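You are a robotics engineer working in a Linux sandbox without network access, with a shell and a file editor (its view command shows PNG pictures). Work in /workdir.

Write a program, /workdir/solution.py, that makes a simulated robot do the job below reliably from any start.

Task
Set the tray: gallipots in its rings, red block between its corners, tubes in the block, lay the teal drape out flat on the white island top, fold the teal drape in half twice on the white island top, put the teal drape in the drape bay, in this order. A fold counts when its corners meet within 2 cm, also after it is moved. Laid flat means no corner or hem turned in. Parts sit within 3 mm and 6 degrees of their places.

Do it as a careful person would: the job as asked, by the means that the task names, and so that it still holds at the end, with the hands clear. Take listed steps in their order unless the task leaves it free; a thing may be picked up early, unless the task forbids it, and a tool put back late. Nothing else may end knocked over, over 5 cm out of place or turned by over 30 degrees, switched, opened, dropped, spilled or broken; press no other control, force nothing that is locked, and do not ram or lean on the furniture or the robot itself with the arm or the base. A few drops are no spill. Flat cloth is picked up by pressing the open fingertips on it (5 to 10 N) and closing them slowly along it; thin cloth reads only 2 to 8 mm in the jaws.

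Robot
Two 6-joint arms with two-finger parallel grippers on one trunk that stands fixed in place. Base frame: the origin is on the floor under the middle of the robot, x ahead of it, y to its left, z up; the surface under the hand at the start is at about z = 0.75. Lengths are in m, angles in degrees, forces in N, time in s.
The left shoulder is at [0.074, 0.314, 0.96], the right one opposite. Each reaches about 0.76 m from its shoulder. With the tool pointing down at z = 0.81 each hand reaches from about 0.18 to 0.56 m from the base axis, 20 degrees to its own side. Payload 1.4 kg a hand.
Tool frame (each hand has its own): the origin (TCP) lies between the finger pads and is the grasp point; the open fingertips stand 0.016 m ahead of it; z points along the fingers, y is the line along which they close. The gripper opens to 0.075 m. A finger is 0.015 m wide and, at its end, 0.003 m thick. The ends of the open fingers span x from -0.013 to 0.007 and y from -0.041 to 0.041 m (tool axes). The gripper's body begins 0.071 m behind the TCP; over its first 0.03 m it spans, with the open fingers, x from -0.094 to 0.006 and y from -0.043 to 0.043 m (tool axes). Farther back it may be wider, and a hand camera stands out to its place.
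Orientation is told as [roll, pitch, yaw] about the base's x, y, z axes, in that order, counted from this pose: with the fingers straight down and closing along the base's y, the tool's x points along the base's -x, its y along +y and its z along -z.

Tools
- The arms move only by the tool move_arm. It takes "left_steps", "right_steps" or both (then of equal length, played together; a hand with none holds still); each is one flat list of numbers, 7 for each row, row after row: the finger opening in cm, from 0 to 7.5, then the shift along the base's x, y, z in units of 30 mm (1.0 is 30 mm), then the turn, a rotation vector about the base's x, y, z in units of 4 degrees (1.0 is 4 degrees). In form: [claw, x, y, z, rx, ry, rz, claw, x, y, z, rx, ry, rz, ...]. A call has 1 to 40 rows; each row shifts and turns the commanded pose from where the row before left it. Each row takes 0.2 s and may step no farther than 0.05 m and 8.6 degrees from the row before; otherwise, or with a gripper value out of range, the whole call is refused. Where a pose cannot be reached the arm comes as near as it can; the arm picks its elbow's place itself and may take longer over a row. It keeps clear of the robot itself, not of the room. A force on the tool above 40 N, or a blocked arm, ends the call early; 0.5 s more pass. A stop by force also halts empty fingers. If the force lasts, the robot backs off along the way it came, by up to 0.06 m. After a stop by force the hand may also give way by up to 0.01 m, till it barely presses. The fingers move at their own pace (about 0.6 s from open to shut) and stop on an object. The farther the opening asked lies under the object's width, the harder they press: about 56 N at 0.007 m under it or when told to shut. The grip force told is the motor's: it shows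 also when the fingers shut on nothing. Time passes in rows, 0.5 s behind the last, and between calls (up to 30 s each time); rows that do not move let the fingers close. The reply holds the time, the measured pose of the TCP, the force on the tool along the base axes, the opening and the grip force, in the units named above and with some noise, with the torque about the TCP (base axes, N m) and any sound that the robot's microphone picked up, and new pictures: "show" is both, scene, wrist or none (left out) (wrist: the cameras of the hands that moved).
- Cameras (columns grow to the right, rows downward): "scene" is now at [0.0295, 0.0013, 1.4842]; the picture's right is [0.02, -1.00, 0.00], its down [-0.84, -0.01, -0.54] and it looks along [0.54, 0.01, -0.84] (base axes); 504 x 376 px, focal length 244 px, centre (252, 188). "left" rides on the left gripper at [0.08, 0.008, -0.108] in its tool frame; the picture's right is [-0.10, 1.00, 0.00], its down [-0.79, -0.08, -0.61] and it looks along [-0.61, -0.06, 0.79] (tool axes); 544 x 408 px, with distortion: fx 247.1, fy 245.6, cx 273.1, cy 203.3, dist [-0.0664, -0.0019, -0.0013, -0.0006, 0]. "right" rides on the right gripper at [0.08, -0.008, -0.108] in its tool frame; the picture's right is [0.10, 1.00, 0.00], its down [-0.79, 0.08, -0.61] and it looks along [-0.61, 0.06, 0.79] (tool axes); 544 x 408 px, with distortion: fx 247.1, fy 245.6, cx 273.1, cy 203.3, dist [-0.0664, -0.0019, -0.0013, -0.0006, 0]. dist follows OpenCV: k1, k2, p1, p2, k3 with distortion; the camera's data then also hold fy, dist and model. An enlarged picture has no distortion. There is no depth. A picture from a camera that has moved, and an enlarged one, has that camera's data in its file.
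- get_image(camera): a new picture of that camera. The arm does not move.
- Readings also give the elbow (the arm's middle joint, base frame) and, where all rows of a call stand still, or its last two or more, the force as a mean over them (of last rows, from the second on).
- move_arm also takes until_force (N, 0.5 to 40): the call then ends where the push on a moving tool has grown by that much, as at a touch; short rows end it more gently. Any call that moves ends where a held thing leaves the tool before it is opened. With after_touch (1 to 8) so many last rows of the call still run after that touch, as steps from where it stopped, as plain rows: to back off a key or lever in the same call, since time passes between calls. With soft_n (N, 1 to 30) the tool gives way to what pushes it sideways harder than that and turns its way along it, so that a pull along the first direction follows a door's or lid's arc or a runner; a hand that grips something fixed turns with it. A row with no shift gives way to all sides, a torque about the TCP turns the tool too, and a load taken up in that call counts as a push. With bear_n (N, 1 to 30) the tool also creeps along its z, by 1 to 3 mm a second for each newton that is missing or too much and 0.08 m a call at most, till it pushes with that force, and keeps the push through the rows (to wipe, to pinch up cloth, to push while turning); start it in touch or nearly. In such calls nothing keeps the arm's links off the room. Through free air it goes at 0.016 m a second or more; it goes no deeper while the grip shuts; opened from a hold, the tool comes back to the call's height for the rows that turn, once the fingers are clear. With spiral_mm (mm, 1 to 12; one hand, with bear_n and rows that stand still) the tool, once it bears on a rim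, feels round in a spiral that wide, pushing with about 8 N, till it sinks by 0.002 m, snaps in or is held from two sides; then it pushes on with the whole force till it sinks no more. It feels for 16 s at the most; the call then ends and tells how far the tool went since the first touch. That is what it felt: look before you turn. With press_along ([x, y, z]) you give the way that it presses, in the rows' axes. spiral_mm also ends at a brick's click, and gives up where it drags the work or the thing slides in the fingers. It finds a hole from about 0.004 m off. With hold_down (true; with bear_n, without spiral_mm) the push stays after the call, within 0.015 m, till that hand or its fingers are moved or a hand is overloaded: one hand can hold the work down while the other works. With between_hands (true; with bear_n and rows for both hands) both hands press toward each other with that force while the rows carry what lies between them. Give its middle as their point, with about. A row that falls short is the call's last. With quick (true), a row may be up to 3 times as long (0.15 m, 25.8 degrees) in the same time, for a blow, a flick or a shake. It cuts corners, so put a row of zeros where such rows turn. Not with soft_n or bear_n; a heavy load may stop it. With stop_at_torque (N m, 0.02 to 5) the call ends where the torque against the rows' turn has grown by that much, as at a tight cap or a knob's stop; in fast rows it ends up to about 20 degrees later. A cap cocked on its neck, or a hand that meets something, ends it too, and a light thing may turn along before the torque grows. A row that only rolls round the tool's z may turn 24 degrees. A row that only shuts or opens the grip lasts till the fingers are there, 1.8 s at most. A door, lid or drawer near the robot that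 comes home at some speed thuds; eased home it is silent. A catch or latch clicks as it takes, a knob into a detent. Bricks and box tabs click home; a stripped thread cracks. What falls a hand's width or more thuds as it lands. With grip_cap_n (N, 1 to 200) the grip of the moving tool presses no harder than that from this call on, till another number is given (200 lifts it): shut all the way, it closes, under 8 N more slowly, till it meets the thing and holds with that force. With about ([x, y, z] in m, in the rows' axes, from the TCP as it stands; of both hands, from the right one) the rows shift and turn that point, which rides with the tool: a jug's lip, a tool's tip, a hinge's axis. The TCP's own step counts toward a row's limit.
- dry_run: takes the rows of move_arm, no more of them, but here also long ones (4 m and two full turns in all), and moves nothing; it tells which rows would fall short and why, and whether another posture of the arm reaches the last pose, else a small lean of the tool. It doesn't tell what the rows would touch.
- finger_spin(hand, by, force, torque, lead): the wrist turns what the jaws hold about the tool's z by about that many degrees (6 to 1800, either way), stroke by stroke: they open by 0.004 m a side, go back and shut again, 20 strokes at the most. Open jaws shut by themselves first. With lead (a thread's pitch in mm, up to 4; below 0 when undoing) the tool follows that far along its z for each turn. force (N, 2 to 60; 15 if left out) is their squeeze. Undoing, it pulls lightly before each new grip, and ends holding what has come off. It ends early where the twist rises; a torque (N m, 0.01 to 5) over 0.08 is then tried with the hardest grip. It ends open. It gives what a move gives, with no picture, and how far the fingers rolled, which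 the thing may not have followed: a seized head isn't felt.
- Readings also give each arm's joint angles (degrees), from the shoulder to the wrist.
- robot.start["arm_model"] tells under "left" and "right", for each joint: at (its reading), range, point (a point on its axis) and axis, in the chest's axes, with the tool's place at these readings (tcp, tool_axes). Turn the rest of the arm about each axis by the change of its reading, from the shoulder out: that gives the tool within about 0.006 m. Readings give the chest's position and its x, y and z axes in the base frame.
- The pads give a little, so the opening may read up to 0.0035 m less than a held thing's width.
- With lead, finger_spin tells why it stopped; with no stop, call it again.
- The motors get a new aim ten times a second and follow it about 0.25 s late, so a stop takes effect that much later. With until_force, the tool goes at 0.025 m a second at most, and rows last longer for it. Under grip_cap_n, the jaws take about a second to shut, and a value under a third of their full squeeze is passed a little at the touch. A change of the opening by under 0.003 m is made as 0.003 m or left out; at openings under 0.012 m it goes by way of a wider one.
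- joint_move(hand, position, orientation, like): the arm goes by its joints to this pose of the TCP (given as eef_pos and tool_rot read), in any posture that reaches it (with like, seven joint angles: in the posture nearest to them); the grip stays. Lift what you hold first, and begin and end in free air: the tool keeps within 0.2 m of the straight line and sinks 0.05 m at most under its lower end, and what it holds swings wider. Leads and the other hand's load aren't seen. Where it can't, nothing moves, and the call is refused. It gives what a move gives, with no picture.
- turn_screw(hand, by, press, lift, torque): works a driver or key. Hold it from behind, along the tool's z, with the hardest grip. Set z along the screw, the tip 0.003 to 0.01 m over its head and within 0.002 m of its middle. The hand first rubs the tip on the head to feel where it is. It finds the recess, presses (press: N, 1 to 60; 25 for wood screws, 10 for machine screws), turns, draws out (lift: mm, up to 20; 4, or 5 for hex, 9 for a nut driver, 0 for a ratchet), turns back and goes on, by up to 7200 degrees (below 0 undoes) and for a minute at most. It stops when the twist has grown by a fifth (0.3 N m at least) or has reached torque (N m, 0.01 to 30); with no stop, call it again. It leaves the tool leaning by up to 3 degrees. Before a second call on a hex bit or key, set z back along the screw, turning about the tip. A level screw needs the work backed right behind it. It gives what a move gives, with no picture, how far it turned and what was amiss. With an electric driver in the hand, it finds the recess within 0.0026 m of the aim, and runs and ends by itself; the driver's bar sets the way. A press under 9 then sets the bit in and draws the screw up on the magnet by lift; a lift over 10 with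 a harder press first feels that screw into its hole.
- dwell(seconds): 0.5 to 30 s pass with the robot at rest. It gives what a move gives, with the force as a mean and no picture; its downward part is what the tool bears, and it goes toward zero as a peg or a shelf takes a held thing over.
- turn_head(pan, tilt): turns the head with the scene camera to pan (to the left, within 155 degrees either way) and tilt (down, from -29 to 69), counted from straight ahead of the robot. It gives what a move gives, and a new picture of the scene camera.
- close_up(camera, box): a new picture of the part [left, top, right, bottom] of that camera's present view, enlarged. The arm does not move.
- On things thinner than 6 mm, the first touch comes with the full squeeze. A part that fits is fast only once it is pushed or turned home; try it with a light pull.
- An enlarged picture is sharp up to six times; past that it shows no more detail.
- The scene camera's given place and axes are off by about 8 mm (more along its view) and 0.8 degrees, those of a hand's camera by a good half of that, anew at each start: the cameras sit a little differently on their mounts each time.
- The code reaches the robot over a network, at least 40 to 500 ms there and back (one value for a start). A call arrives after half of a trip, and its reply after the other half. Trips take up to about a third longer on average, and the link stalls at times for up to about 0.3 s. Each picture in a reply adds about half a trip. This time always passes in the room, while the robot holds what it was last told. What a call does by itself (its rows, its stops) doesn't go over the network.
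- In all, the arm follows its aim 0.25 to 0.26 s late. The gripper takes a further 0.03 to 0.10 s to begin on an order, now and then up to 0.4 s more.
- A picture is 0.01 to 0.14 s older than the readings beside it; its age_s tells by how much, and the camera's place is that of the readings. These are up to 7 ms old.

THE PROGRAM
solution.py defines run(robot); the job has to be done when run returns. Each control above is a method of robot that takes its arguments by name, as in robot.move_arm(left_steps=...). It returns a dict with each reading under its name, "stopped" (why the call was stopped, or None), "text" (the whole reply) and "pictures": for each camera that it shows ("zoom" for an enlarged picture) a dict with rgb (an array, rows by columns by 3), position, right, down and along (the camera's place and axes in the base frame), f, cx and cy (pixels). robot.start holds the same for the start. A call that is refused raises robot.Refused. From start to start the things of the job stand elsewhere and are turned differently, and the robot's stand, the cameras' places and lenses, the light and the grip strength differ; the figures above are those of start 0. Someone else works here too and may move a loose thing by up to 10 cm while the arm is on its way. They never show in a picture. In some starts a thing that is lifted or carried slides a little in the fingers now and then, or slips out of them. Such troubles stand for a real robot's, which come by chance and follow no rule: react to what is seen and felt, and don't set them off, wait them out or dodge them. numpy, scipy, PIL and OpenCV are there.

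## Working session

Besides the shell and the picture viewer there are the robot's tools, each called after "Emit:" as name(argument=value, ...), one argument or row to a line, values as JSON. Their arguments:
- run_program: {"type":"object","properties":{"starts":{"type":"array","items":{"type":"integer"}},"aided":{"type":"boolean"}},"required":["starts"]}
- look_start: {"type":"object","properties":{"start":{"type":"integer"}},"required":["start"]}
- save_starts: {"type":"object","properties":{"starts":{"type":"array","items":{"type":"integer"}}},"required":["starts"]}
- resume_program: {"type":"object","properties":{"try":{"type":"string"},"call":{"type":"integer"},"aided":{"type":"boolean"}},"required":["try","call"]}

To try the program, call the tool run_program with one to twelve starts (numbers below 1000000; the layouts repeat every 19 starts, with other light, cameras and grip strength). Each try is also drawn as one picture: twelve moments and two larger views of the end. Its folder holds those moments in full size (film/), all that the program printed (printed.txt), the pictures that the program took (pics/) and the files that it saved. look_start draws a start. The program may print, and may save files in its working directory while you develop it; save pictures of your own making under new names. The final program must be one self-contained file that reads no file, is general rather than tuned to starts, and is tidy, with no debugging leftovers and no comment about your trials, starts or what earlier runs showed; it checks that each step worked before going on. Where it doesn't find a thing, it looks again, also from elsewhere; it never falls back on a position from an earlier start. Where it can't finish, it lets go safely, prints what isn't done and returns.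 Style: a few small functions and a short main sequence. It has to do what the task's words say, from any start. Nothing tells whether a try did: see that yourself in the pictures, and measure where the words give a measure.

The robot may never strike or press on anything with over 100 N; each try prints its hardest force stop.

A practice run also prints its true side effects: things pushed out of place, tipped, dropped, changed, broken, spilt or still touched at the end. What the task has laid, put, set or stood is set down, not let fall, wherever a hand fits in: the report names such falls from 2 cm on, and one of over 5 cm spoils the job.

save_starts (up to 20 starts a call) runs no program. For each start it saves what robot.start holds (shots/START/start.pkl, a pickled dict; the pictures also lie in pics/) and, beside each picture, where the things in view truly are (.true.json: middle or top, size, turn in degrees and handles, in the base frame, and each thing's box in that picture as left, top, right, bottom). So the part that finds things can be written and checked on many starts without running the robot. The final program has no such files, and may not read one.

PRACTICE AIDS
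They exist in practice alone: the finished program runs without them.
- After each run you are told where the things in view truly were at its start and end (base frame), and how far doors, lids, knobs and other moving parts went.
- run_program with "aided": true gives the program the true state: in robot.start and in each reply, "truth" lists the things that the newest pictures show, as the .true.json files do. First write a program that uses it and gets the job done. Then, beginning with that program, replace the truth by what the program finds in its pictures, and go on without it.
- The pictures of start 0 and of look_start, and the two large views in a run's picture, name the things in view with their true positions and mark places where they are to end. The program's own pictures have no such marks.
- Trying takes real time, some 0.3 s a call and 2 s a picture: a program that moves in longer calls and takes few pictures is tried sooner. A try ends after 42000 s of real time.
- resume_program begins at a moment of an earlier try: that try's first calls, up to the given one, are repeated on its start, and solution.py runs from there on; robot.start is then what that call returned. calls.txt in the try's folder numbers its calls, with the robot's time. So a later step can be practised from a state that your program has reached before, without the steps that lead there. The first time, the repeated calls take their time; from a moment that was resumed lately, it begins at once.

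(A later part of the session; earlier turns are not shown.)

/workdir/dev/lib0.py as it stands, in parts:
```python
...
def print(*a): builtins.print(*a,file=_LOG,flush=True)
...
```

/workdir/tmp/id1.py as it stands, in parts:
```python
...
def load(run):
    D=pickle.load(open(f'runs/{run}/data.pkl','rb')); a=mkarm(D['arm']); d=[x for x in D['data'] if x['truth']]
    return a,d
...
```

```bash
cd /workdir && cat dev/p5_drape.py dev/d0.py dev/e16.py dev/dbg.py; cat b.sh r.sh
```

```text
# ---------------------------------------------------------------- holding the drape by a hem

FINGER_END = 0.016
BESIDE = 0.008                 # a hem is taken with one finger on it and one so far beside it
PRESS = 10
LEANS, ROLLS = np.arange(-20, 51, 5), np.arange(-42, 91, 6)
P = dict(bite=0.026, slack=0.006, roll=-12, reach=0.016)


class Hold:
    """A hand's place on a hem, so far along it from a corner; `inward` points across the hem into the cloth."""

    def __init__(self, arm, corner, along, reach, inward, side, lean=0, roll=0):
        self.arm, self.corner, self.along, self.reach, self.inward = arm, corner, along, reach, inward
        self.side, self.lean, self.roll = side, lean, roll

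    @property
    def tip(self):
        return placed(self.arm.pose, [0, 0, FINGER_END])

    def pose(self, tip, lean, roll):
        """The tool's pose, leaning along the hem and rolled inwards about it, with the fingertips there."""
        upright = hand_pose(tip, heading(self.inward) + 90 * self.side, lean)
        axes = turn(np.cross(self.inward, UP) * np.radians(roll)) @ upright[:3, :3]
        return frame(tip - axes[:, 2] * FINGER_END, axes)

    def sight(self, view, doubt):
        """Finds the corner, and the hand's place on the hem, in a picture; tells whether both show."""
        points = teal_outline(view)
        corner = sight_corner(points, self.corner, self.along, self.inward, doubt)
        hem = None if corner is None else sight_hem(points, corner + self.along * self.reach, self.inward)
        if hem is not None:
            self.corner, self.hem = corner, level(hem, TOP)
        return hem is not None

    def ease(self, tips, roll, other, rolls=ROLLS, force=0):
        """The lean and roll nearest to the wanted ones that reach these places at ease beside the other arm."""
        best = (np.inf, None)
        for cost, *tilt in sorted((1.5 * abs(a - self.lean) + abs(b - roll), a, b) for a in LEANS for b in rolls):
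            if cost >= best[0]:
                break
            for tip in tips:
                cost += self.arm.strain(self.pose(tip, *tilt), other, force) / len(tips) if cost < best[0] else 0
            best = min(best, (cost, tilt), key=lambda option: option[0])
        if best[1] is None:
            raise Failed(f"the drape is out of the {self.arm.side} arm's reach")
        return best[1]


def look_at_hem(rig, hold, tilt):
    """Brings the hand over its place on the hem, and returns a picture that shows the corner."""
    arm = hold.arm
    for height, doubt in ((0.06, 0.04), (0.14, 0.12), (0.06, 0.04), (0.1, 0.12), (0.06, 0.04)):
        over = level(hold.corner + hold.along * hold.reach + hold.inward * 0.01, TOP + height)
        rig.travel({arm: hold.pose(over, *hold.ease([over], tilt, rig.hull_beside(arm)))})
        view = rig.look(arm)
        if hold.sight(view, doubt) and doubt < 0.05:
            return view
    raise Slipped("the drape's hem was not where it had been seen")


def scoop(rig, hold, tilt, bite):
    """Presses one fingertip on the cloth and sweeps the hem up against it with the other."""
    arm = hold.arm
    for bite in bite + np.array([0, 0.003, 0.006, 0.009]):
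        arm.opening = opening = bite + BESIDE
        view = look_at_hem(rig, hold, tilt)
        for _ in range(4):
            tip = hold.hem + hold.inward * (bite - opening / 2)
            lean, _ = hold.ease([tip, tip + hold.inward * opening / 2], tilt, rig.hull_beside(arm), [tilt], PRESS)
            lower = rig.press(arm, hold.pose(tip, lean, tilt), PRESS)
            view.refresh()
            hold.sight(view, 0.04)
            off = (hold.tip - hold.hem) @ hold.inward + opening / 2 - bite
            log('NOTE press', arm.side, round(lower, 4), 'lean', lean, 'off', round(off, 4), 'J3', round(np.degrees(arm.angles[2])))
            if abs(lower) < 0.004 and abs(off) < 0.004:
                break
        inner = level(hold.tip + hold.inward * opening / 2, TOP)
        widths = np.r_[np.arange(opening - 0.005, 0.0115, -0.005), 0]
        poses = [hold.pose(inner - hold.inward * max(width, 0.003) / 2, lean, tilt) for width in widths]
        if rig.play({arm: arm.aims(poses, -PRESS * UP)}, {arm: widths}):
            rig.grip([arm], 0)
        rig.move({arm: [shifted(poses[-1], UP * 0.012)]}, speed=0.05, learn=False)
        hold.taken = (inner - hold.hem) @ hold.inward
        log('NOTE scoop', arm.side, arm.width, 'taken', round(hold.taken, 4), 'reach', round((inner - hold.corner) @ hold.along, 4))
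        if arm.width > 0.0008:
            hold.reach, hold.start, hold.lean = (inner - hold.corner) @ hold.along, inner, lean
            return
        rig.grip([arm], opening)
        rig.move({arm: [shifted(poses[0], UP * 0.05)]})
    raise Failed("the drape's hem could not be picked up")


def carry(rig, ways, rolls=None, speed=0.12):
    """Takes the fingertips of each hold through its points, all in step."""
    last, paths = {hold: hold.tip for hold in ways}, {hold.arm: [] for hold in ways}
    hulls = {arm: arm.hull(arm.angles + arm.offsets) for arm in rig.arms}
    for index, ends in enumerate(zip(*ways.values())):
        count = int(max(np.linalg.norm(end - last[hold]) for hold, end in zip(ways, ends)) / 0.06) + 1
        for tips in np.linspace(list(last.values()), ends, count + 1)[1:]:
            for hold, tip in zip(ways, tips):
                arm, other = hold.arm, hulls[rig.other(hold.arm)]
                pose = hold.pose(tip, *hold.ease([tip], hold.roll if rolls is None else rolls[index], other))
                paths[arm].append(pose)
                hulls[arm] = arm.hull(arm.solve(pose)[0] + arm.offsets)
        last = dict(zip(ways, ends))
    rig.move(paths, speed=speed)
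    if any(hold.arm.opening == 0 and hold.arm.width < 0.0008 for hold in ways):
        raise Slipped("the drape slipped out of the fingers")


def let_go(rig, holds, way, sweep):
    """Opens the fingers towards the side where the hem is to fall, and strokes it down that way."""
    widths, aims = [0.012, 0.022], {}
    for hold in holds:
        closing = hold.arm.pose[:3, 1] * np.sign(hold.arm.pose[:3, 1] @ way)
        aims[hold.arm] = hold.arm.aims([shifted(hold.arm.pose, closing * width / 2) for width in widths], np.zeros(3))
    rig.play(aims, {hold.arm: widths for hold in holds})
    carry(rig, {hold: hold.tip + np.outer([sweep, sweep, 0], way) + np.outer([0.003, 0.03, 0.09], UP) for hold in holds},
          speed=0.07)
    for hold in holds[::-1]:
        rig.travel({hold.arm: rest_pose(hold.arm)})


def easiest(arm, poses, other=NO_BALLS, force=0):
    """The first of some lists of poses that the arm takes at ease, else the least awkward one."""
    best = (np.inf, None)
    for option in poses:
        strain = max(arm.strain(pose, other, force) for pose in option)
        if strain == 0:
            return option
        best = min(best, (strain, option), key=lambda found: found[0])
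    if best[1] is None:
        raise Failed(f"a place is out of the {arm.side} arm's reach")
    return best[1]


def slide_cloth(rig, arm, point, shift, force=5):
    """Presses the shut fingertips on the top layer of the cloth and slides it along."""
    ends = [level(point, CLOTH), level(point + shift, CLOTH)]
    hands = (hand_pose([0, 0, 0], arm.bearing(point) + yaw, lean) for lean in range(0, 51, 5) for yaw in (0, 45, -45, 90, -90))
    start, end = easiest(arm, ([shifted(hand, tip - hand[:3, 2] * FINGER_END) for tip in ends] for hand in hands),
                         rig.hull_beside(arm), force)
    arm.opening = 0.012
    rig.travel({arm: shifted(start, UP * 0.04)})
    for _ in range(3):
        if abs(rig.press(arm, start, force)) < 0.004:
            break
    start, way = arm.pose, unit(shift)
    done, push = 0.0, force * (0.5 * way - UP)
    for _ in range(3):
        lead = np.linalg.norm(shift) - done if done else 0
        steps = np.linspace(done, np.linalg.norm(shift) + lead, 2 + int(np.linalg.norm(shift) / 0.006))[1:]
        rig.play({arm: arm.aims([shifted(start, way * step) for step in steps], push)})
        done = (arm.point - start[:3, 3]) @ way
        log('NOTE slide', start[:3, 3], shift, arm.point - start[:3, 3])
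        if done > np.linalg.norm(shift) - 0.002:
            break
    rig.move({arm: [shifted(arm.pose, UP * 0.012), shifted(arm.pose, UP * 0.07)]}, speed=0.08, learn=False)


# ---------------------------------------------------------------- spreading, folding and stowing the drape

def spread(rig, tray):
    """Lifts the drape by its near hem till it hangs free, and lays it down towards the robot."""
    left, right = near_hem(survey_drape(rig))
    across = unit(left - right)
    inward = np.cross(across, UP)
    holds = [Hold(rig.left, left, -across, 0.02, inward, -1), Hold(rig.right, right, across, 0.02, inward, -1)]
    for hold in holds:
        scoop(rig, hold, 1, 0.027)
    hanging = DRAPE[0] - holds[0].taken
    carry(rig, {hold: [hold.start + inward * 0.1 + UP * 0.17, hold.start + inward * 0.12 + UP * (hanging + 0.035)]
                for hold in holds}, [20, 60])
    rim = placed(tray, TRAY_RIM).min(0)
    corner = level([max(0.268, rim[0] - 0.018), min(-0.075, rim[1] - 0.03)], TOP)
    span = np.linalg.norm(holds[0].start - holds[1].start)
    for hold in holds:
        hold.inward, hold.lean = toward(0), 0
    ends = {hold: corner + [hold.taken, -holds[0].reach - aside, 0] for hold, aside in zip(holds, (0, span))}
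    carry(rig, {hold: [end + [0.3, 0, hanging + 0.04]] for hold, end in ends.items()}, [75])
    run = 0.645 - corner[0]
    carry(rig, {hold: [end + [run, 0, hanging + 0.03]] for hold, end in ends.items()}, [75])
    path = np.array([[run - 0.05, 0, hanging - 0.015], [0.2, 0, 0.26], [0.025, 0, 0.09]])
    carry(rig, {hold: end + path for hold, end in ends.items()}, [65, 45, 10], speed=0.23)
    carry(rig, {hold: end + [[0, 0, 0.04], [-0.004, 0, 0.008]] for hold, end in ends.items()}, speed=0.08)
    let_go(rig, holds, toward(180), 0)


def smooth(rig):
    """Draws the far corners forward where a ridge keeps a side short."""
    corners = four_corners(survey_drape(rig))
    for near, far, other in (corners[[0, 3, 2]], corners[[1, 2, 3]]):
        way, short = unit(far - near), DRAPE[0] - np.linalg.norm(far - near)
        if short > 0.009:
            slide_cloth(rig, rig.right, far - way * 0.05 + unit(other - far) * 0.045, way * short)
    rig.travel({rig.right: rest_pose(rig.right)})


def fold(rig, holds, length, tilt, bite, back):
    """Lifts a hem and draws it back, which brings the opposite one nearer, and lays its corners on that one's."""
    way = holds[0].inward
    for hold in holds[::-1]:
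        scoop(rig, hold, tilt, bite)
        carry(rig, {hold: [hold.start + UP * 0.015]}, speed=0.08)
    span, half = np.linalg.norm(holds[0].start - holds[1].start), length / 2 - bite
    carry(rig, {hold: hold.start + hold.along * P['slack'] / 2 + np.outer([0, -0.3 * back, -back], way)
                + np.outer([0.06, half * 0.8, half], UP) for hold in holds})
    free = {hold: hold.corner + way * (length / 2 + bite + 0.08 - back) for hold in holds}
    probe(rig, 'up')
    for short, up in (([0.9], [0.95]), ([0.45], [0.68]), ([0.22, 0.07, 0], [0.42, 0.2, 0.08])):
        ends = {hold: level(free[hold] + hold.along * hold.reach - way * hold.taken, TOP) for hold in holds}
        closer = max(0, np.linalg.norm(ends[holds[0]] - ends[holds[1]]) - span) / 2 + P['slack'] * (short[-1] > 0) / 2
        carry(rig, {hold: ends[hold] + closer * hold.along + half * (np.outer(up, UP) - np.outer(short, way))
                    for hold in holds}, speed=0.1)
        for hold in holds if short[-1] else []:
            seen = sight_corner(teal_outline(rig.look(hold.arm)), free[hold], hold.along, -way, 0.07)
            log('NOTE free', hold.arm.side, None if seen is None else (seen[:2], (seen - free[hold])[:2]))
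            free[hold] = free[hold] if seen is None else seen
    rig.settle({hold.arm: shifted(hold.arm.pose, ends[hold] + closer * hold.along + UP * 0.012 - hold.tip) for hold in holds}, 0.002, 2)
    log('NOTE closer', round(closer, 4), 'tips', [hold.tip for hold in holds], [np.degrees(hold.arm.angles[2]).round() for hold in holds])
    probe(rig, 'over')
    let_go(rig, holds, way, 0.015)


def fold_across(rig, tray):
    """The first fold: the left hem goes over onto the right one."""
    near, _, _, far = four_corners(survey_drape(rig))
    along = unit(far - near)
    way = np.cross(along, UP)
    crease = min(-0.105, tray[1, 3] - 0.2)
    fold(rig, [Hold(rig.left, near, along, P['reach'], way, 1, roll=6),
               Hold(rig.right, far, -along, P['reach'], way, 1, lean=35, roll=-24)],
         DRAPE[1], 1, P['bite'], crease - near[1] + P['bite'] + 0.08)


def fold_lengthwise(rig):
    """The second fold: the strip's near end goes over onto its far end."""
    left, right, far_right, far_left = four_corners(survey_drape(rig))
    way = unit(far_left + far_right - left - right)
    across = np.cross(UP, way)
    fold(rig, [Hold(rig.left, left, -across, 0.025, way, -1, lean=10),
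               Hold(rig.right, right, across, 0.02, way, 1, lean=35, roll=-6)], DRAPE[0], 3, 0.03, 0.03)


def stow(rig, tray):
    """Takes the folded drape by its left side and draws it into the bay."""
    near, right, _, far = corners = four_corners(survey_drape(rig))
    along, width = unit(far - near), side_lengths(corners)[[0, 2]].mean()
    hold = Hold(rig.left, near, along, np.linalg.norm(far - near) / 2, np.cross(along, UP), 1)
    scoop(rig, hold, 5, 0.035)
    probe(rig, 'held')
    hanging = width - hold.taken
    end = placed(tray, BAY + [0, width / 2 - hold.taken, 0])
    hold.inward = -tray[:3, 1]
    aside = level([end[0], hold.start[1] + 0.03], TOP + hanging - 0.015)
    carry(rig, {hold: [hold.start + UP * 0.07, aside]})
    probe(rig, 'up')
    carry(rig, {hold: [end + hold.inward * 0.11 + UP * (hanging - 0.015), end + hold.inward * 0.03 + UP * 0.05, end + UP * 0.012]})
    probe(rig, 'in')
    let_go(rig, [hold], -hold.inward, 0)
def begin(robot):
    if robot.start['time']>1:
        rig,st=restore(robot); return rig,st['tray']
    rig=Rig(robot); tray=get_bearings(rig)
    log('tray',tray[:3,3],heading(tray[:3,0]),TRUTH['transfer tray'][0]['centre'],rig.head_errors)
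    dump(rig,'cal',tray=tray); return rig,tray
def set_tubes(rig,tray):
    for a in rig.arms: a.obstacles=np.array([[*placed(tray,CORNERS+[0,s,z]),0.016] for s in(-0.015,0.015) for z in (0.072,0.05)])
PROBE=[True]
def probe(rig,name):
    if PROBE[0]: log('NOTE probe',name); snap(rig)
def report(rig,name,tray):
    pts=survey_drape(rig); c=corners(); log('NOTE',name,'flat',lies_flat(pts),'sides',side_lengths(four_corners(pts)),'AB DC AD BC AC BD',[int(1000*np.linalg.norm(c[i]-c[j])) for i,j in((0,1),(3,2),(0,3),(1,2),(0,2),(1,3))])
    dump(rig,name,tray=tray)
def set_tubes(rig,tray):
    rim=np.vstack([np.linspace(a,b,16) for a,b in zip(TRAY_RIM,np.roll(TRAY_RIM,1,0))])
    for a in rig.arms: a.obstacles=np.vstack([np.c_[placed(tray,rim)-UP*0.008,np.full(64,0.014)],[[*placed(tray,CORNERS+[0,s,z]),0.016] for s in(-0.015,0.015) for z in (0.072,0.05)]])
def holds_of(rig,st):
    hs=[]
    for a,d in zip(rig.arms,st['holds']):
        h=Hold.__new__(Hold); h.__dict__.update(d); h.arm=a; hs.append(h)
    return hs
LAYOUTS={0: [0.434, -0.245], 1: [0.413, -0.225], 2: [0.353, -0.274], 3: [0.429, -0.178], 4: [0.443, -0.259], 5: [0.461, -0.187], 6: [0.432, -0.176], 7: [0.428, -0.198], 8: [0.418, -0.247], 9: [0.462, -0.344], 10: [0.485, -0.261], 11: [0.469, -0.171], 12: [0.436, -0.18], 13: [0.36, -0.146], 14: [0.379, -0.332], 15: [0.414, -0.339], 16: [0.407, -0.274], 17: [0.376, -0.252], 18: [0.411, -0.253]}
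def layout(robot):
    c=np.array([t for t in robot.start['truth'] if t['name']=='teal drape'][0]['centre'][:2])
    return min(LAYOUTS,key=lambda k:np.linalg.norm(c-LAYOUTS[k]))
def inspect(rig,arm,p,yaws=(90,)):
    box=p+np.array([[.045,.045,0],[-.045,-.045,0],[.045,-.045,0],[-.045,.045,0]])
    for yaw in yaws:
        pose,=easiest(arm,([viewing_pose(p,yaw+dy,lean,0.2)] for lean in range(5,46,5) for dy in (0,-20,-40)),rig.hull_beside(arm))
        rig.travel({arm:pose}); rig.zoom(box,arm)
def true_nudges(rig):
    R=rig.right
    for rnd in range(3):
        rig.travel({R:rest_pose(R)}); c=corners(rig); moved=False
        for top,bot in ((0,1),(3,2)):
            p=level(c[bot],CLOTH)
            rig.zoom(p+np.array([[.06,.06,0],[-.06,-.06,0]]))
        for top,bot in ((0,1),(3,2)):
            p=level(c[bot],CLOTH); e=level(c[bot]-c[top],0)
            if rnd==0: inspect(rig,R,p)
            if np.linalg.norm(e)>0.006 and rnd<2:
                a=unit(level(c[2]+c[1]-2*c[bot],0)); b=np.cross(UP,a); b*=np.sign(b[1])
                slide_cloth(rig,R,level(c[top],CLOTH)+0.02*(a+b),e); moved=True
        if not moved: break
    rig.travel({R:rest_pose(R)})
def run(robot):
    k=layout(robot)
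    P.update({14:dict(),5:dict(slack=.015),9:dict(),17:dict(slack=.015),2:dict(reach=.025),11:dict(reach=.025,slack=.015)}[k]); log('NOTE',P)
    rig,tray=begin(robot); set_tubes(rig,tray)
    try:
        spread(rig,tray); report(rig,'laid',tray)
        smooth(rig); report(rig,'flat',tray)
        fold_across(rig,tray); report(rig,'fold1',tray)
        true_nudges(rig); report(rig,'nudged',tray)
        fold_lengthwise(rig); report(rig,'fold2',tray)
        stow(rig,tray); report(rig,'bay',tray)
    except Failed as e:
        import traceback; log('NOTE FAILED',e,[fr.name for fr in traceback.extract_tb(e.__traceback__)]); snap(rig)

# ---- development only
import builtins, pickle, time
np.set_printoptions(precision=4,suppress=True,linewidth=200)
_LOG=open("log.txt","w")
def log(*a): builtins.print(*a,file=_LOG,flush=True)
TRUTH={}
_call=Rig.call
_N=[0]
_T=[time.process_time()]
def call(self,tool,**kw):
    cpu=time.process_time()-_T[0]
    r=_call(self,tool,**kw); _N[0]+=1; _T[0]=time.process_time()
    if r.get('truth'):
        names={t['name'] for t in r['truth']}
        for n in names: TRUTH[n]=[t for t in r['truth'] if t['name']==n]
    s=f"#{_N[0]} {tool} t={r.get('time')}"+(f" cpu={cpu:.1f}" if cpu>1 else '')
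    for a in self.arms:
        if a.side+'_steps' in kw:
            e=''
            if hasattr(a,'goal'): e='err '+str(((a.forward(a.angles)[0]-a.forward(a.goal)[0])[:3,3]*1000).round(1))+str(np.degrees(a.angles-a.goal).round(1))
            s+=f" | {a.side[0]} n={len(kw[a.side+'_steps'])//7} at {a.point} {e} F{a.force} w={a.width} g={r[a.side+'_grasp_force']}"
    s+=' '+str({k:v for k,v in kw.items() if not k.endswith('_steps')} or '')
    extra=[l for l in r['text'].split('\n') if not l.startswith(('time','left_','right_','chest','head','left joints','right joints')) and 'times; it has' not in l]
    log(s,*extra)
    return r
Rig.call=call
_view=Rig.view
VIEWS=[]
def view(self,picture,arm=None):
    v=_view(self,picture,arm); v.n=_N[0]
    pickle.dump(dict(n=_N[0],picture={k:x for k,x in picture.items()},pose=v.pose,side=arm and arm.side,tool=arm.pose if arm else None,width=arm.width if arm else None,arms=[a.pose for a in self.arms],state=[{k:x for k,x in a.__dict__.items()} for a in self.arms],head=self.head_errors,truth=dict(TRUTH)),open(f'view_{_N[0]:03d}.pkl','wb'))
    return v
Rig.view=view
def dump(rig,name,**extra):
    pickle.dump(dict(arms=[{k:v for k,v in a.__dict__.items()} for a in rig.arms],head=rig.head_errors,scene=(rig.scene.told,rig.scene.lens),n=_N[0],**extra),open(name+'.pkl','wb'))
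    log('DUMP',name,'at call',_N[0])
def drape_truth(rig):
    t=TRUTH.get('teal drape')
    if t: log('DRAPE',{k:v for k,v in t[0].items() if k not in('name','corners')}); return np.array(t[0]['own_corners'])

def restore(robot):
    import base64
    st=pickle.loads(base64.b64decode(STATE))
    rig=Rig.__new__(Rig); rig.robot=robot; rig.arms=[]
    for d in st['arms']:
        a=Arm.__new__(Arm); a.obstacles=np.zeros((0,4)); a.__dict__.update(d); rig.arms.append(a)
    rig.left,rig.right=rig.arms; rig.head_errors=st['head']; _N[0]=st['n']
    rig.look()
    return rig,st
def corners(rig=None):
    if rig: rig.look()
    t=TRUTH['teal drape'][0]; c=np.array(t['own_corners'])
    log('DRAPE',(c[:,:3]*1000).round().astype(int).tolist(),{k:v for k,v in t.items() if k not in('name','corners','own_corners','box','centre','size')})
    return c
def snap(rig,pts=None):
    c=corners(rig) if pts is None else pts
    m=np.array(TRUTH['teal drape'][0]['centre']); pts=np.vstack([c,m])
    return rig.zoom(np.vstack([pts+[0.06,0.06,0],pts-[0.06,0.06,0]]))

_clear=Rig.clearance
def clearance(self,aims):
    c=_clear(self,aims)
    if c<0.03: log('NOTE clearance',round(c,3))
    return c
Rig.clearance=clearance
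#!/bin/bash
# development build: parts + debug hooks + experiment
cd /workdir; cat dev/p[0-9]_*.py dev/dbg.py "$@" > solution.py; python3 -m py_compile solution.py && date
#!/bin/bash
# resume build: r.sh RUN DUMPNAME files...
cd /workdir; python3 - "$1" "$2" <<'PY'
import sys,base64,pickle
b=open(f'runs/{sys.argv[1]}/{sys.argv[2]}.pkl','rb').read()
open('tmp/state.py','w').write(f'STATE={base64.b64encode(b)!r}\n'); print('resume at call',pickle.loads(b)['n'])
PY
shift; shift; ./b.sh tmp/state.py "$@"
```

```bash
cd /workdir && cat tmp/fake.py tmp/t2.py; python3 - <<'E'
import json,glob,numpy as np
np.set_printoptions(precision=3,suppress=True,linewidth=200)
for k in range(19):
    f=sorted(glob.glob(f'shots/{k}/pics/*scene*.true.json'))[0]
    T=json.load(open(f)); T=T if isinstance(T,list) else T.get('things',T)
    d=[t for t in T if t['name']=='teal drape'][0]; tr=[t for t in T if 'tray' in t['name']][0]
    c=np.array(d['own_corners'])[:,:2]
    print(k,np.array(tr['centre'][:2]),c.ravel(),'R->D %.3f'%np.linalg.norm(c[3]-[.06,-.3]),'R->B %.3f'%np.linalg.norm(c[1]-[.06,-.3]))
E
```

```text
# kinematics-only harness: exec() it, then rig,tray=fake('036_start14'); CL[0]= corner list
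exec(open('/workdir/tmp/dev.py').read())
import time
def log(*a):
    if VERB[0]: print(*a)
VERB=[False]; CL=[None]; STAT={}
def probe(*a): pass
def dump(*a,**k): pass
class V:
    def refresh(s): pass
def outline_of(c): return np.vstack([np.linspace(a,b,200) for a,b in zip(c,np.roll(c,-1,0))])
def teal_outline(view,z=CLOTH): return outline_of(np.array([level(p,CLOTH) for p in CL[0]]))
def survey_drape(rig): return teal_outline(None)
class Fake(Rig):
    def look(s,arm=None): return V()
    def play(s,aims,openings=None,**o):
        c=s.clearance(aims); fn=sys._getframe(1); names=[]
        while fn: names.append(fn.f_code.co_name); fn=fn.f_back
        names='<'.join(n for n in names[:5] if n not in('move','<module>'))
        if c<0.03: print('   clearance %.3f'%c,names)
        for a,L in aims.items():
            pushing=np.abs(L[-1]-a.goal).max()>0.015 if hasattr(a,'goal') else False
            for q in L:
                h=a.hull(q)[:len(HAND_BALLS)]; st=(np.abs(h[:,:3])-h[:,3:]-[.17,.44,.852]).max(1).min()
                t=a.hull(q+a.offsets); ob=ball_gap(t,a.obstacles)
                if st<0 or (ob<-0.002 and not pushing): print('   %s stand %.3f obstacle %.3f'%(a.side,st,ob),names); break
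            j3=np.degrees(min(q[2] for q in L))
            if j3<38: print('   %s J3 %.0f'%(a.side,j3),names)
            a.aim=L[-1]; a.angles=a.goal.copy(); a.told=a.forward(a.angles)[0]
            if openings: a.opening=openings[a][-1]
            a.width=max(a.opening,0.002)
def fake(run,tray_xy=None):
    st=pickle.load(open(f'/workdir/runs/{run}/cal.pkl','rb'))
    rig=Fake.__new__(Fake); rig.left,rig.right=rig.arms=[mkarm(d) for d in st['arms']]
    tray=st['tray'] if tray_xy is None else tray_frame([tray_xy[0]-0.128,tray_xy[1],0])
    rim=np.vstack([np.linspace(a,b,16) for a,b in zip(TRAY_RIM,np.roll(TRAY_RIM,1,0))])
    for a in rig.arms: a.obstacles=np.vstack([np.c_[placed(tray,rim)-UP*0.008,np.full(64,0.014)],[[*placed(tray,CORNERS+[0,s,z]),0.016] for s in(-0.015,0.015) for z in (0.072,0.05)]])
    return rig,tray
def rect(x,y,lx,ly,yaw=0): return [np.array([x,y,0])+toward(yaw)*a+toward(yaw-90)*b for a,b in((0,0),(0,ly),(lx,ly),(lx,0))]
exec(open('/workdir/tmp/fake.py').read())
_sc=sight_corner
def sight_corner(p,g,a,i,d): return g if d==0.07 else _sc(p,g,a,i,d)
def attempt(name,f,*a):
    t=time.time()
    try: f(*a); print(' ',name,'ok %.0fs'%(time.time()-t))
    except Failed as e:
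        import traceback; print(' ',name,'FAILED',e,[fr.name for fr in traceback.extract_tb(e.__traceback__)])
for run,xy in (('036_start14',(.428,.08)),('036_start5',(.478,.13)),('036_start17',(.428,.23))):
    print(run,xy)
    x0=max(.268,xy[0]-.197); y0=min(-.075,xy[1]-.16); yc=min(-.105,xy[1]-.2)
    rig,tray=fake(run,xy); CL[0]=rect(.3,y0-.08,.2,.353); attempt('spread',spread,rig,tray)
    rig,tray=fake(run,xy); CL[0]=rect(x0,y0,.385,.353); attempt('smooth',smooth,rig)
    rig,tray=fake(run,xy); attempt('nudge',slide_cloth,rig,rig.right,np.array([x0+.03,yc-.15,0]),np.array([-.015,-.01,0]));attempt('nudge',slide_cloth,rig,rig.right,np.array([x0+.38,yc-.15,0]),np.array([.015,-.01,0]))
    rig,tray=fake(run,xy); CL[0]=rect(x0,y0,.41,.353); attempt('fold1',fold_across,rig,tray)
    rig,tray=fake(run,xy); CL[0]=rect(x0-.01,yc,.405,.172,-3); attempt('fold2',fold_lengthwise,rig)
    rig,tray=fake(run,xy); CL[0]=rect(x0+.08,yc,.2,.172,-3); attempt('stow',stow,rig,tray)
0 [0.428 0.18 ] [ 0.354 -0.088  0.28  -0.433  0.496 -0.38   0.569 -0.05 ] R->D 0.567 R->B 0.257
1 [0.428 0.18 ] [ 0.325 -0.072  0.269 -0.42   0.482 -0.356  0.538 -0.023] R->D 0.552 R->B 0.241
2 [0.428 0.13 ] [ 0.236 -0.142  0.249 -0.494  0.446 -0.39   0.435 -0.053] R->D 0.449 R->B 0.271
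3 [0.478 0.23 ] [ 0.363 -0.015  0.259 -0.352  0.479 -0.318  0.58   0.004] R->D 0.602 R->B 0.206
4 [0.478 0.13 ] [ 0.305 -0.148  0.378 -0.493  0.554 -0.357  0.486 -0.026] R->D 0.507 R->B 0.372
5 [0.478 0.23 ] [ 0.399 -0.021  0.286 -0.355  0.508 -0.327  0.617 -0.009] R->D 0.628 R->B 0.233
6 [0.478 0.23 ] [ 0.348 -0.021  0.283 -0.368  0.497 -0.309  0.562  0.022] R->D 0.596 R->B 0.233
7 [0.478 0.23 ] [ 0.322 -0.057  0.308 -0.41   0.512 -0.32   0.527  0.017] R->D 0.564 R->B 0.271
8 [0.428 0.18 ] [ 0.322 -0.099  0.283 -0.45   0.492 -0.375  0.533 -0.041] R->D 0.539 R->B 0.269
9 [0.428 0.08 ] [ 0.314 -0.248  0.423 -0.584  0.583 -0.43   0.482 -0.108] R->D 0.464 R->B 0.461
10 [0.478 0.13 ] [ 0.338 -0.164  0.444 -0.501  0.605 -0.347  0.507 -0.026] R->D 0.524 R->B 0.433
11 [0.428 0.23 ] [ 0.376 -0.021  0.332 -0.371  0.543 -0.3    0.587  0.035] R->D 0.624 R->B 0.281
12 [0.428 0.23 ] [ 0.328 -0.041  0.319 -0.394  0.522 -0.301  0.532  0.036] R->D 0.579 R->B 0.276
13 [0.428 0.23 ] [ 0.237 -0.018  0.267 -0.37   0.458 -0.257  0.432  0.08 ] R->D 0.532 R->B 0.219
14 [0.428 0.08 ] [ 0.26  -0.202  0.279 -0.554  0.473 -0.445  0.458 -0.109] R->D 0.441 R->B 0.335
15 [0.428 0.08 ] [ 0.265 -0.245  0.379 -0.579  0.537 -0.422  0.43  -0.102] R->D 0.420 R->B 0.424
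16 [0.428 0.18 ] [ 0.333 -0.114  0.246 -0.456  0.464 -0.411  0.549 -0.084] R->D 0.535 R->B 0.243
17 [0.428 0.18 ] [ 0.3   -0.092  0.216 -0.435  0.434 -0.387  0.516 -0.061] R->D 0.515 R->B 0.206
18 [0.428 0.18 ] [ 0.267 -0.152  0.363 -0.491  0.529 -0.342  0.439 -0.018] R->D 0.472 R->B 0.358
```

View /workdir/start0/pics/000_scene.png

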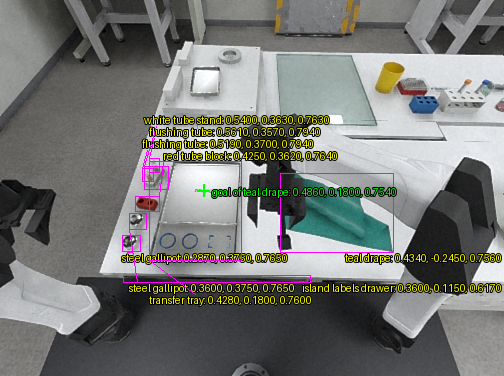

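```bash
cd /workdir && cat tmp/dev.py tmp/vm.py tmp/g.sh; for s in 14 5 9 17 2 11; do grep -m3 -n "close_up" runs/038_start$s/log.txt | cut -c1-60 | tr '\n' ' '; echo; done
```

```text
import sys,glob,pickle,numpy as np,cv2
np.set_printoptions(precision=4,suppress=True,linewidth=200)
src=''.join(open(f).read() for f in sorted(glob.glob('/workdir/dev/p[0-9]_*.py')))
exec(compile(src,'sol','exec'),globals())
def lv(run,n,true=True):
    d=pickle.load(open(f'/workdir/runs/{run}/view_{n:03d}.pkl','rb'))
    v=View(d['picture'],lambda c:d['pose']); v.d=d
    return v
def bgr(v): return np.clip(v.rgb[...,::-1],0,255).astype(np.uint8).copy()
def tile(ims,cols,out='/workdir/tmp/m.png'):
    h=max(i.shape[0] for i in ims); w=max(i.shape[1] for i in ims); rows=-(-len(ims)//cols)
    M=np.zeros((rows*h,cols*w,3),np.uint8)
    for k,im in enumerate(ims):
        if im.ndim==2: im=np.dstack([im]*3)
        r,c=divmod(k,cols); M[r*h:r*h+im.shape[0],c*w:c*w+im.shape[1]]=im
    cv2.imwrite(out,M)
def dots(im,px,col=(0,0,255),sc=1,r=0):
    for p in np.reshape(px,(-1,2)):
        q=(p+0.5)*sc-0.5
        if r: cv2.circle(im,(int(round(q[0])),int(round(q[1]))),r,col,1)
        elif 0<=round(q[1])<im.shape[0] and 0<=round(q[0])<im.shape[1]: im[int(round(q[1])),int(round(q[0]))]=col
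    return im

def mkarm(d):
    d=dict(obstacles=np.zeros((0,4)))|d
    a=Arm.__new__(Arm); a.__dict__.update(d); return a
def arm_of(v): return mkarm(v.d['state'][0 if v.d['side']=='left' else 1])
def views(run): return sorted(int(f[-7:-4]) for f in glob.glob(f'/workdir/runs/{run}/view_*.pkl'))
# vm.py cols scale run:n run:n ... (n may be 'z' for all scene zooms after call 24, 'last')
exec(open('/workdir/tmp/dev.py').read())
cols,sc=int(sys.argv[1]),float(sys.argv[2]); ims=[]
for a in sys.argv[3:]:
    run,ns=a.split(':'); run=glob.glob(f'/workdir/runs/{run.replace("_","_start")}')[0].split('/')[-1]
    for n in ns.split(','):
        V=views(run)
        if n=='z': L=[k for k in V if k>24 and lv(run,k).d['side'] is None and lv(run,k).lens[0,0]>300]
        elif n=='w': L=[k for k in V if k>24 and lv(run,k).d['side']]
        elif n[0]=='-': L=[V[int(n)]]
        else: L=[int(n)]
        for k in L:
            im=cv2.resize(bgr(lv(run,k)),None,fx=sc,fy=sc,interpolation=cv2.INTER_AREA); cv2.putText(im,f'{a.split(":")[0]}#{k}',(3,12),0,0.42,(0,0,255)); ims.append(im)
tile(ims,cols)
#!/bin/bash
# g.sh RUN [pattern to drop]
cd /workdir; for d in runs/$1*; do echo "== ${d#runs/}"; grep -E "^(DRAPE|NOTE)|reach,|stopped|left the" $d/log.txt | grep -v -E "NOTE probe|${2:-zzzz}" | sed -E "s/ \| .* (stopped in|left hand out|right hand out)/ \1/; s/\{'top_z': ([0-9.]*), 'lies_open': /\1 /; s/NOTE //; s/array|np.float64//g; s/approached as far as the arm can: //; s/; the commanded pose.*//; s/[][(),}]/ /g; s/ +/ /g; s/0\.([0-9])/.\1/g" | uniq | cut -c1-170; done
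4:#3 close_up t=None {'camera': 'scene', 'box': [178, 204, 2 26:#23 close_up t=None {'camera': 'scene', 'box': [267, 153, 56:#48 close_up t=None {'camera': 'scene', 'box': [245, 140, 
4:#3 close_up t=None {'camera': 'scene', 'box': [128, 199, 2 26:#23 close_up t=None {'camera': 'scene', 'box': [230, 149, 59:#50 close_up t=None {'camera': 'scene', 'box': [248, 145, 
4:#3 close_up t=None {'camera': 'scene', 'box': [176, 204, 2 26:#23 close_up t=None {'camera': 'scene', 'box': [261, 146, 56:#48 close_up t=None {'camera': 'scene', 'box': [240, 147, 
4:#3 close_up t=None {'camera': 'scene', 'box': [139, 212, 2 26:#23 close_up t=None {'camera': 'scene', 'box': [242, 162, 40:#33 close_up t=None {'camera': 'scene', 'box': [235, 160, 
4:#3 close_up t=None {'camera': 'scene', 'box': [154, 205, 2 26:#23 close_up t=None {'camera': 'scene', 'box': [246, 156, 56:#48 close_up t=None {'camera': 'scene', 'box': [235, 141, 
4:#3 close_up t=None {'camera': 'scene', 'box': [132, 208, 2 26:#23 close_up t=None {'camera': 'scene', 'box': [222, 140, 56:#48 close_up t=None {'camera': 'scene', 'box': [244, 145, 
```

```bash
cd /workdir && python3 tmp/vm.py 4 0.8 038_14:23,48 038_5:23,50 038_9:23,48 038_2:23,48 038_11:23,48 038_17:23
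```

```text
(no output)
```

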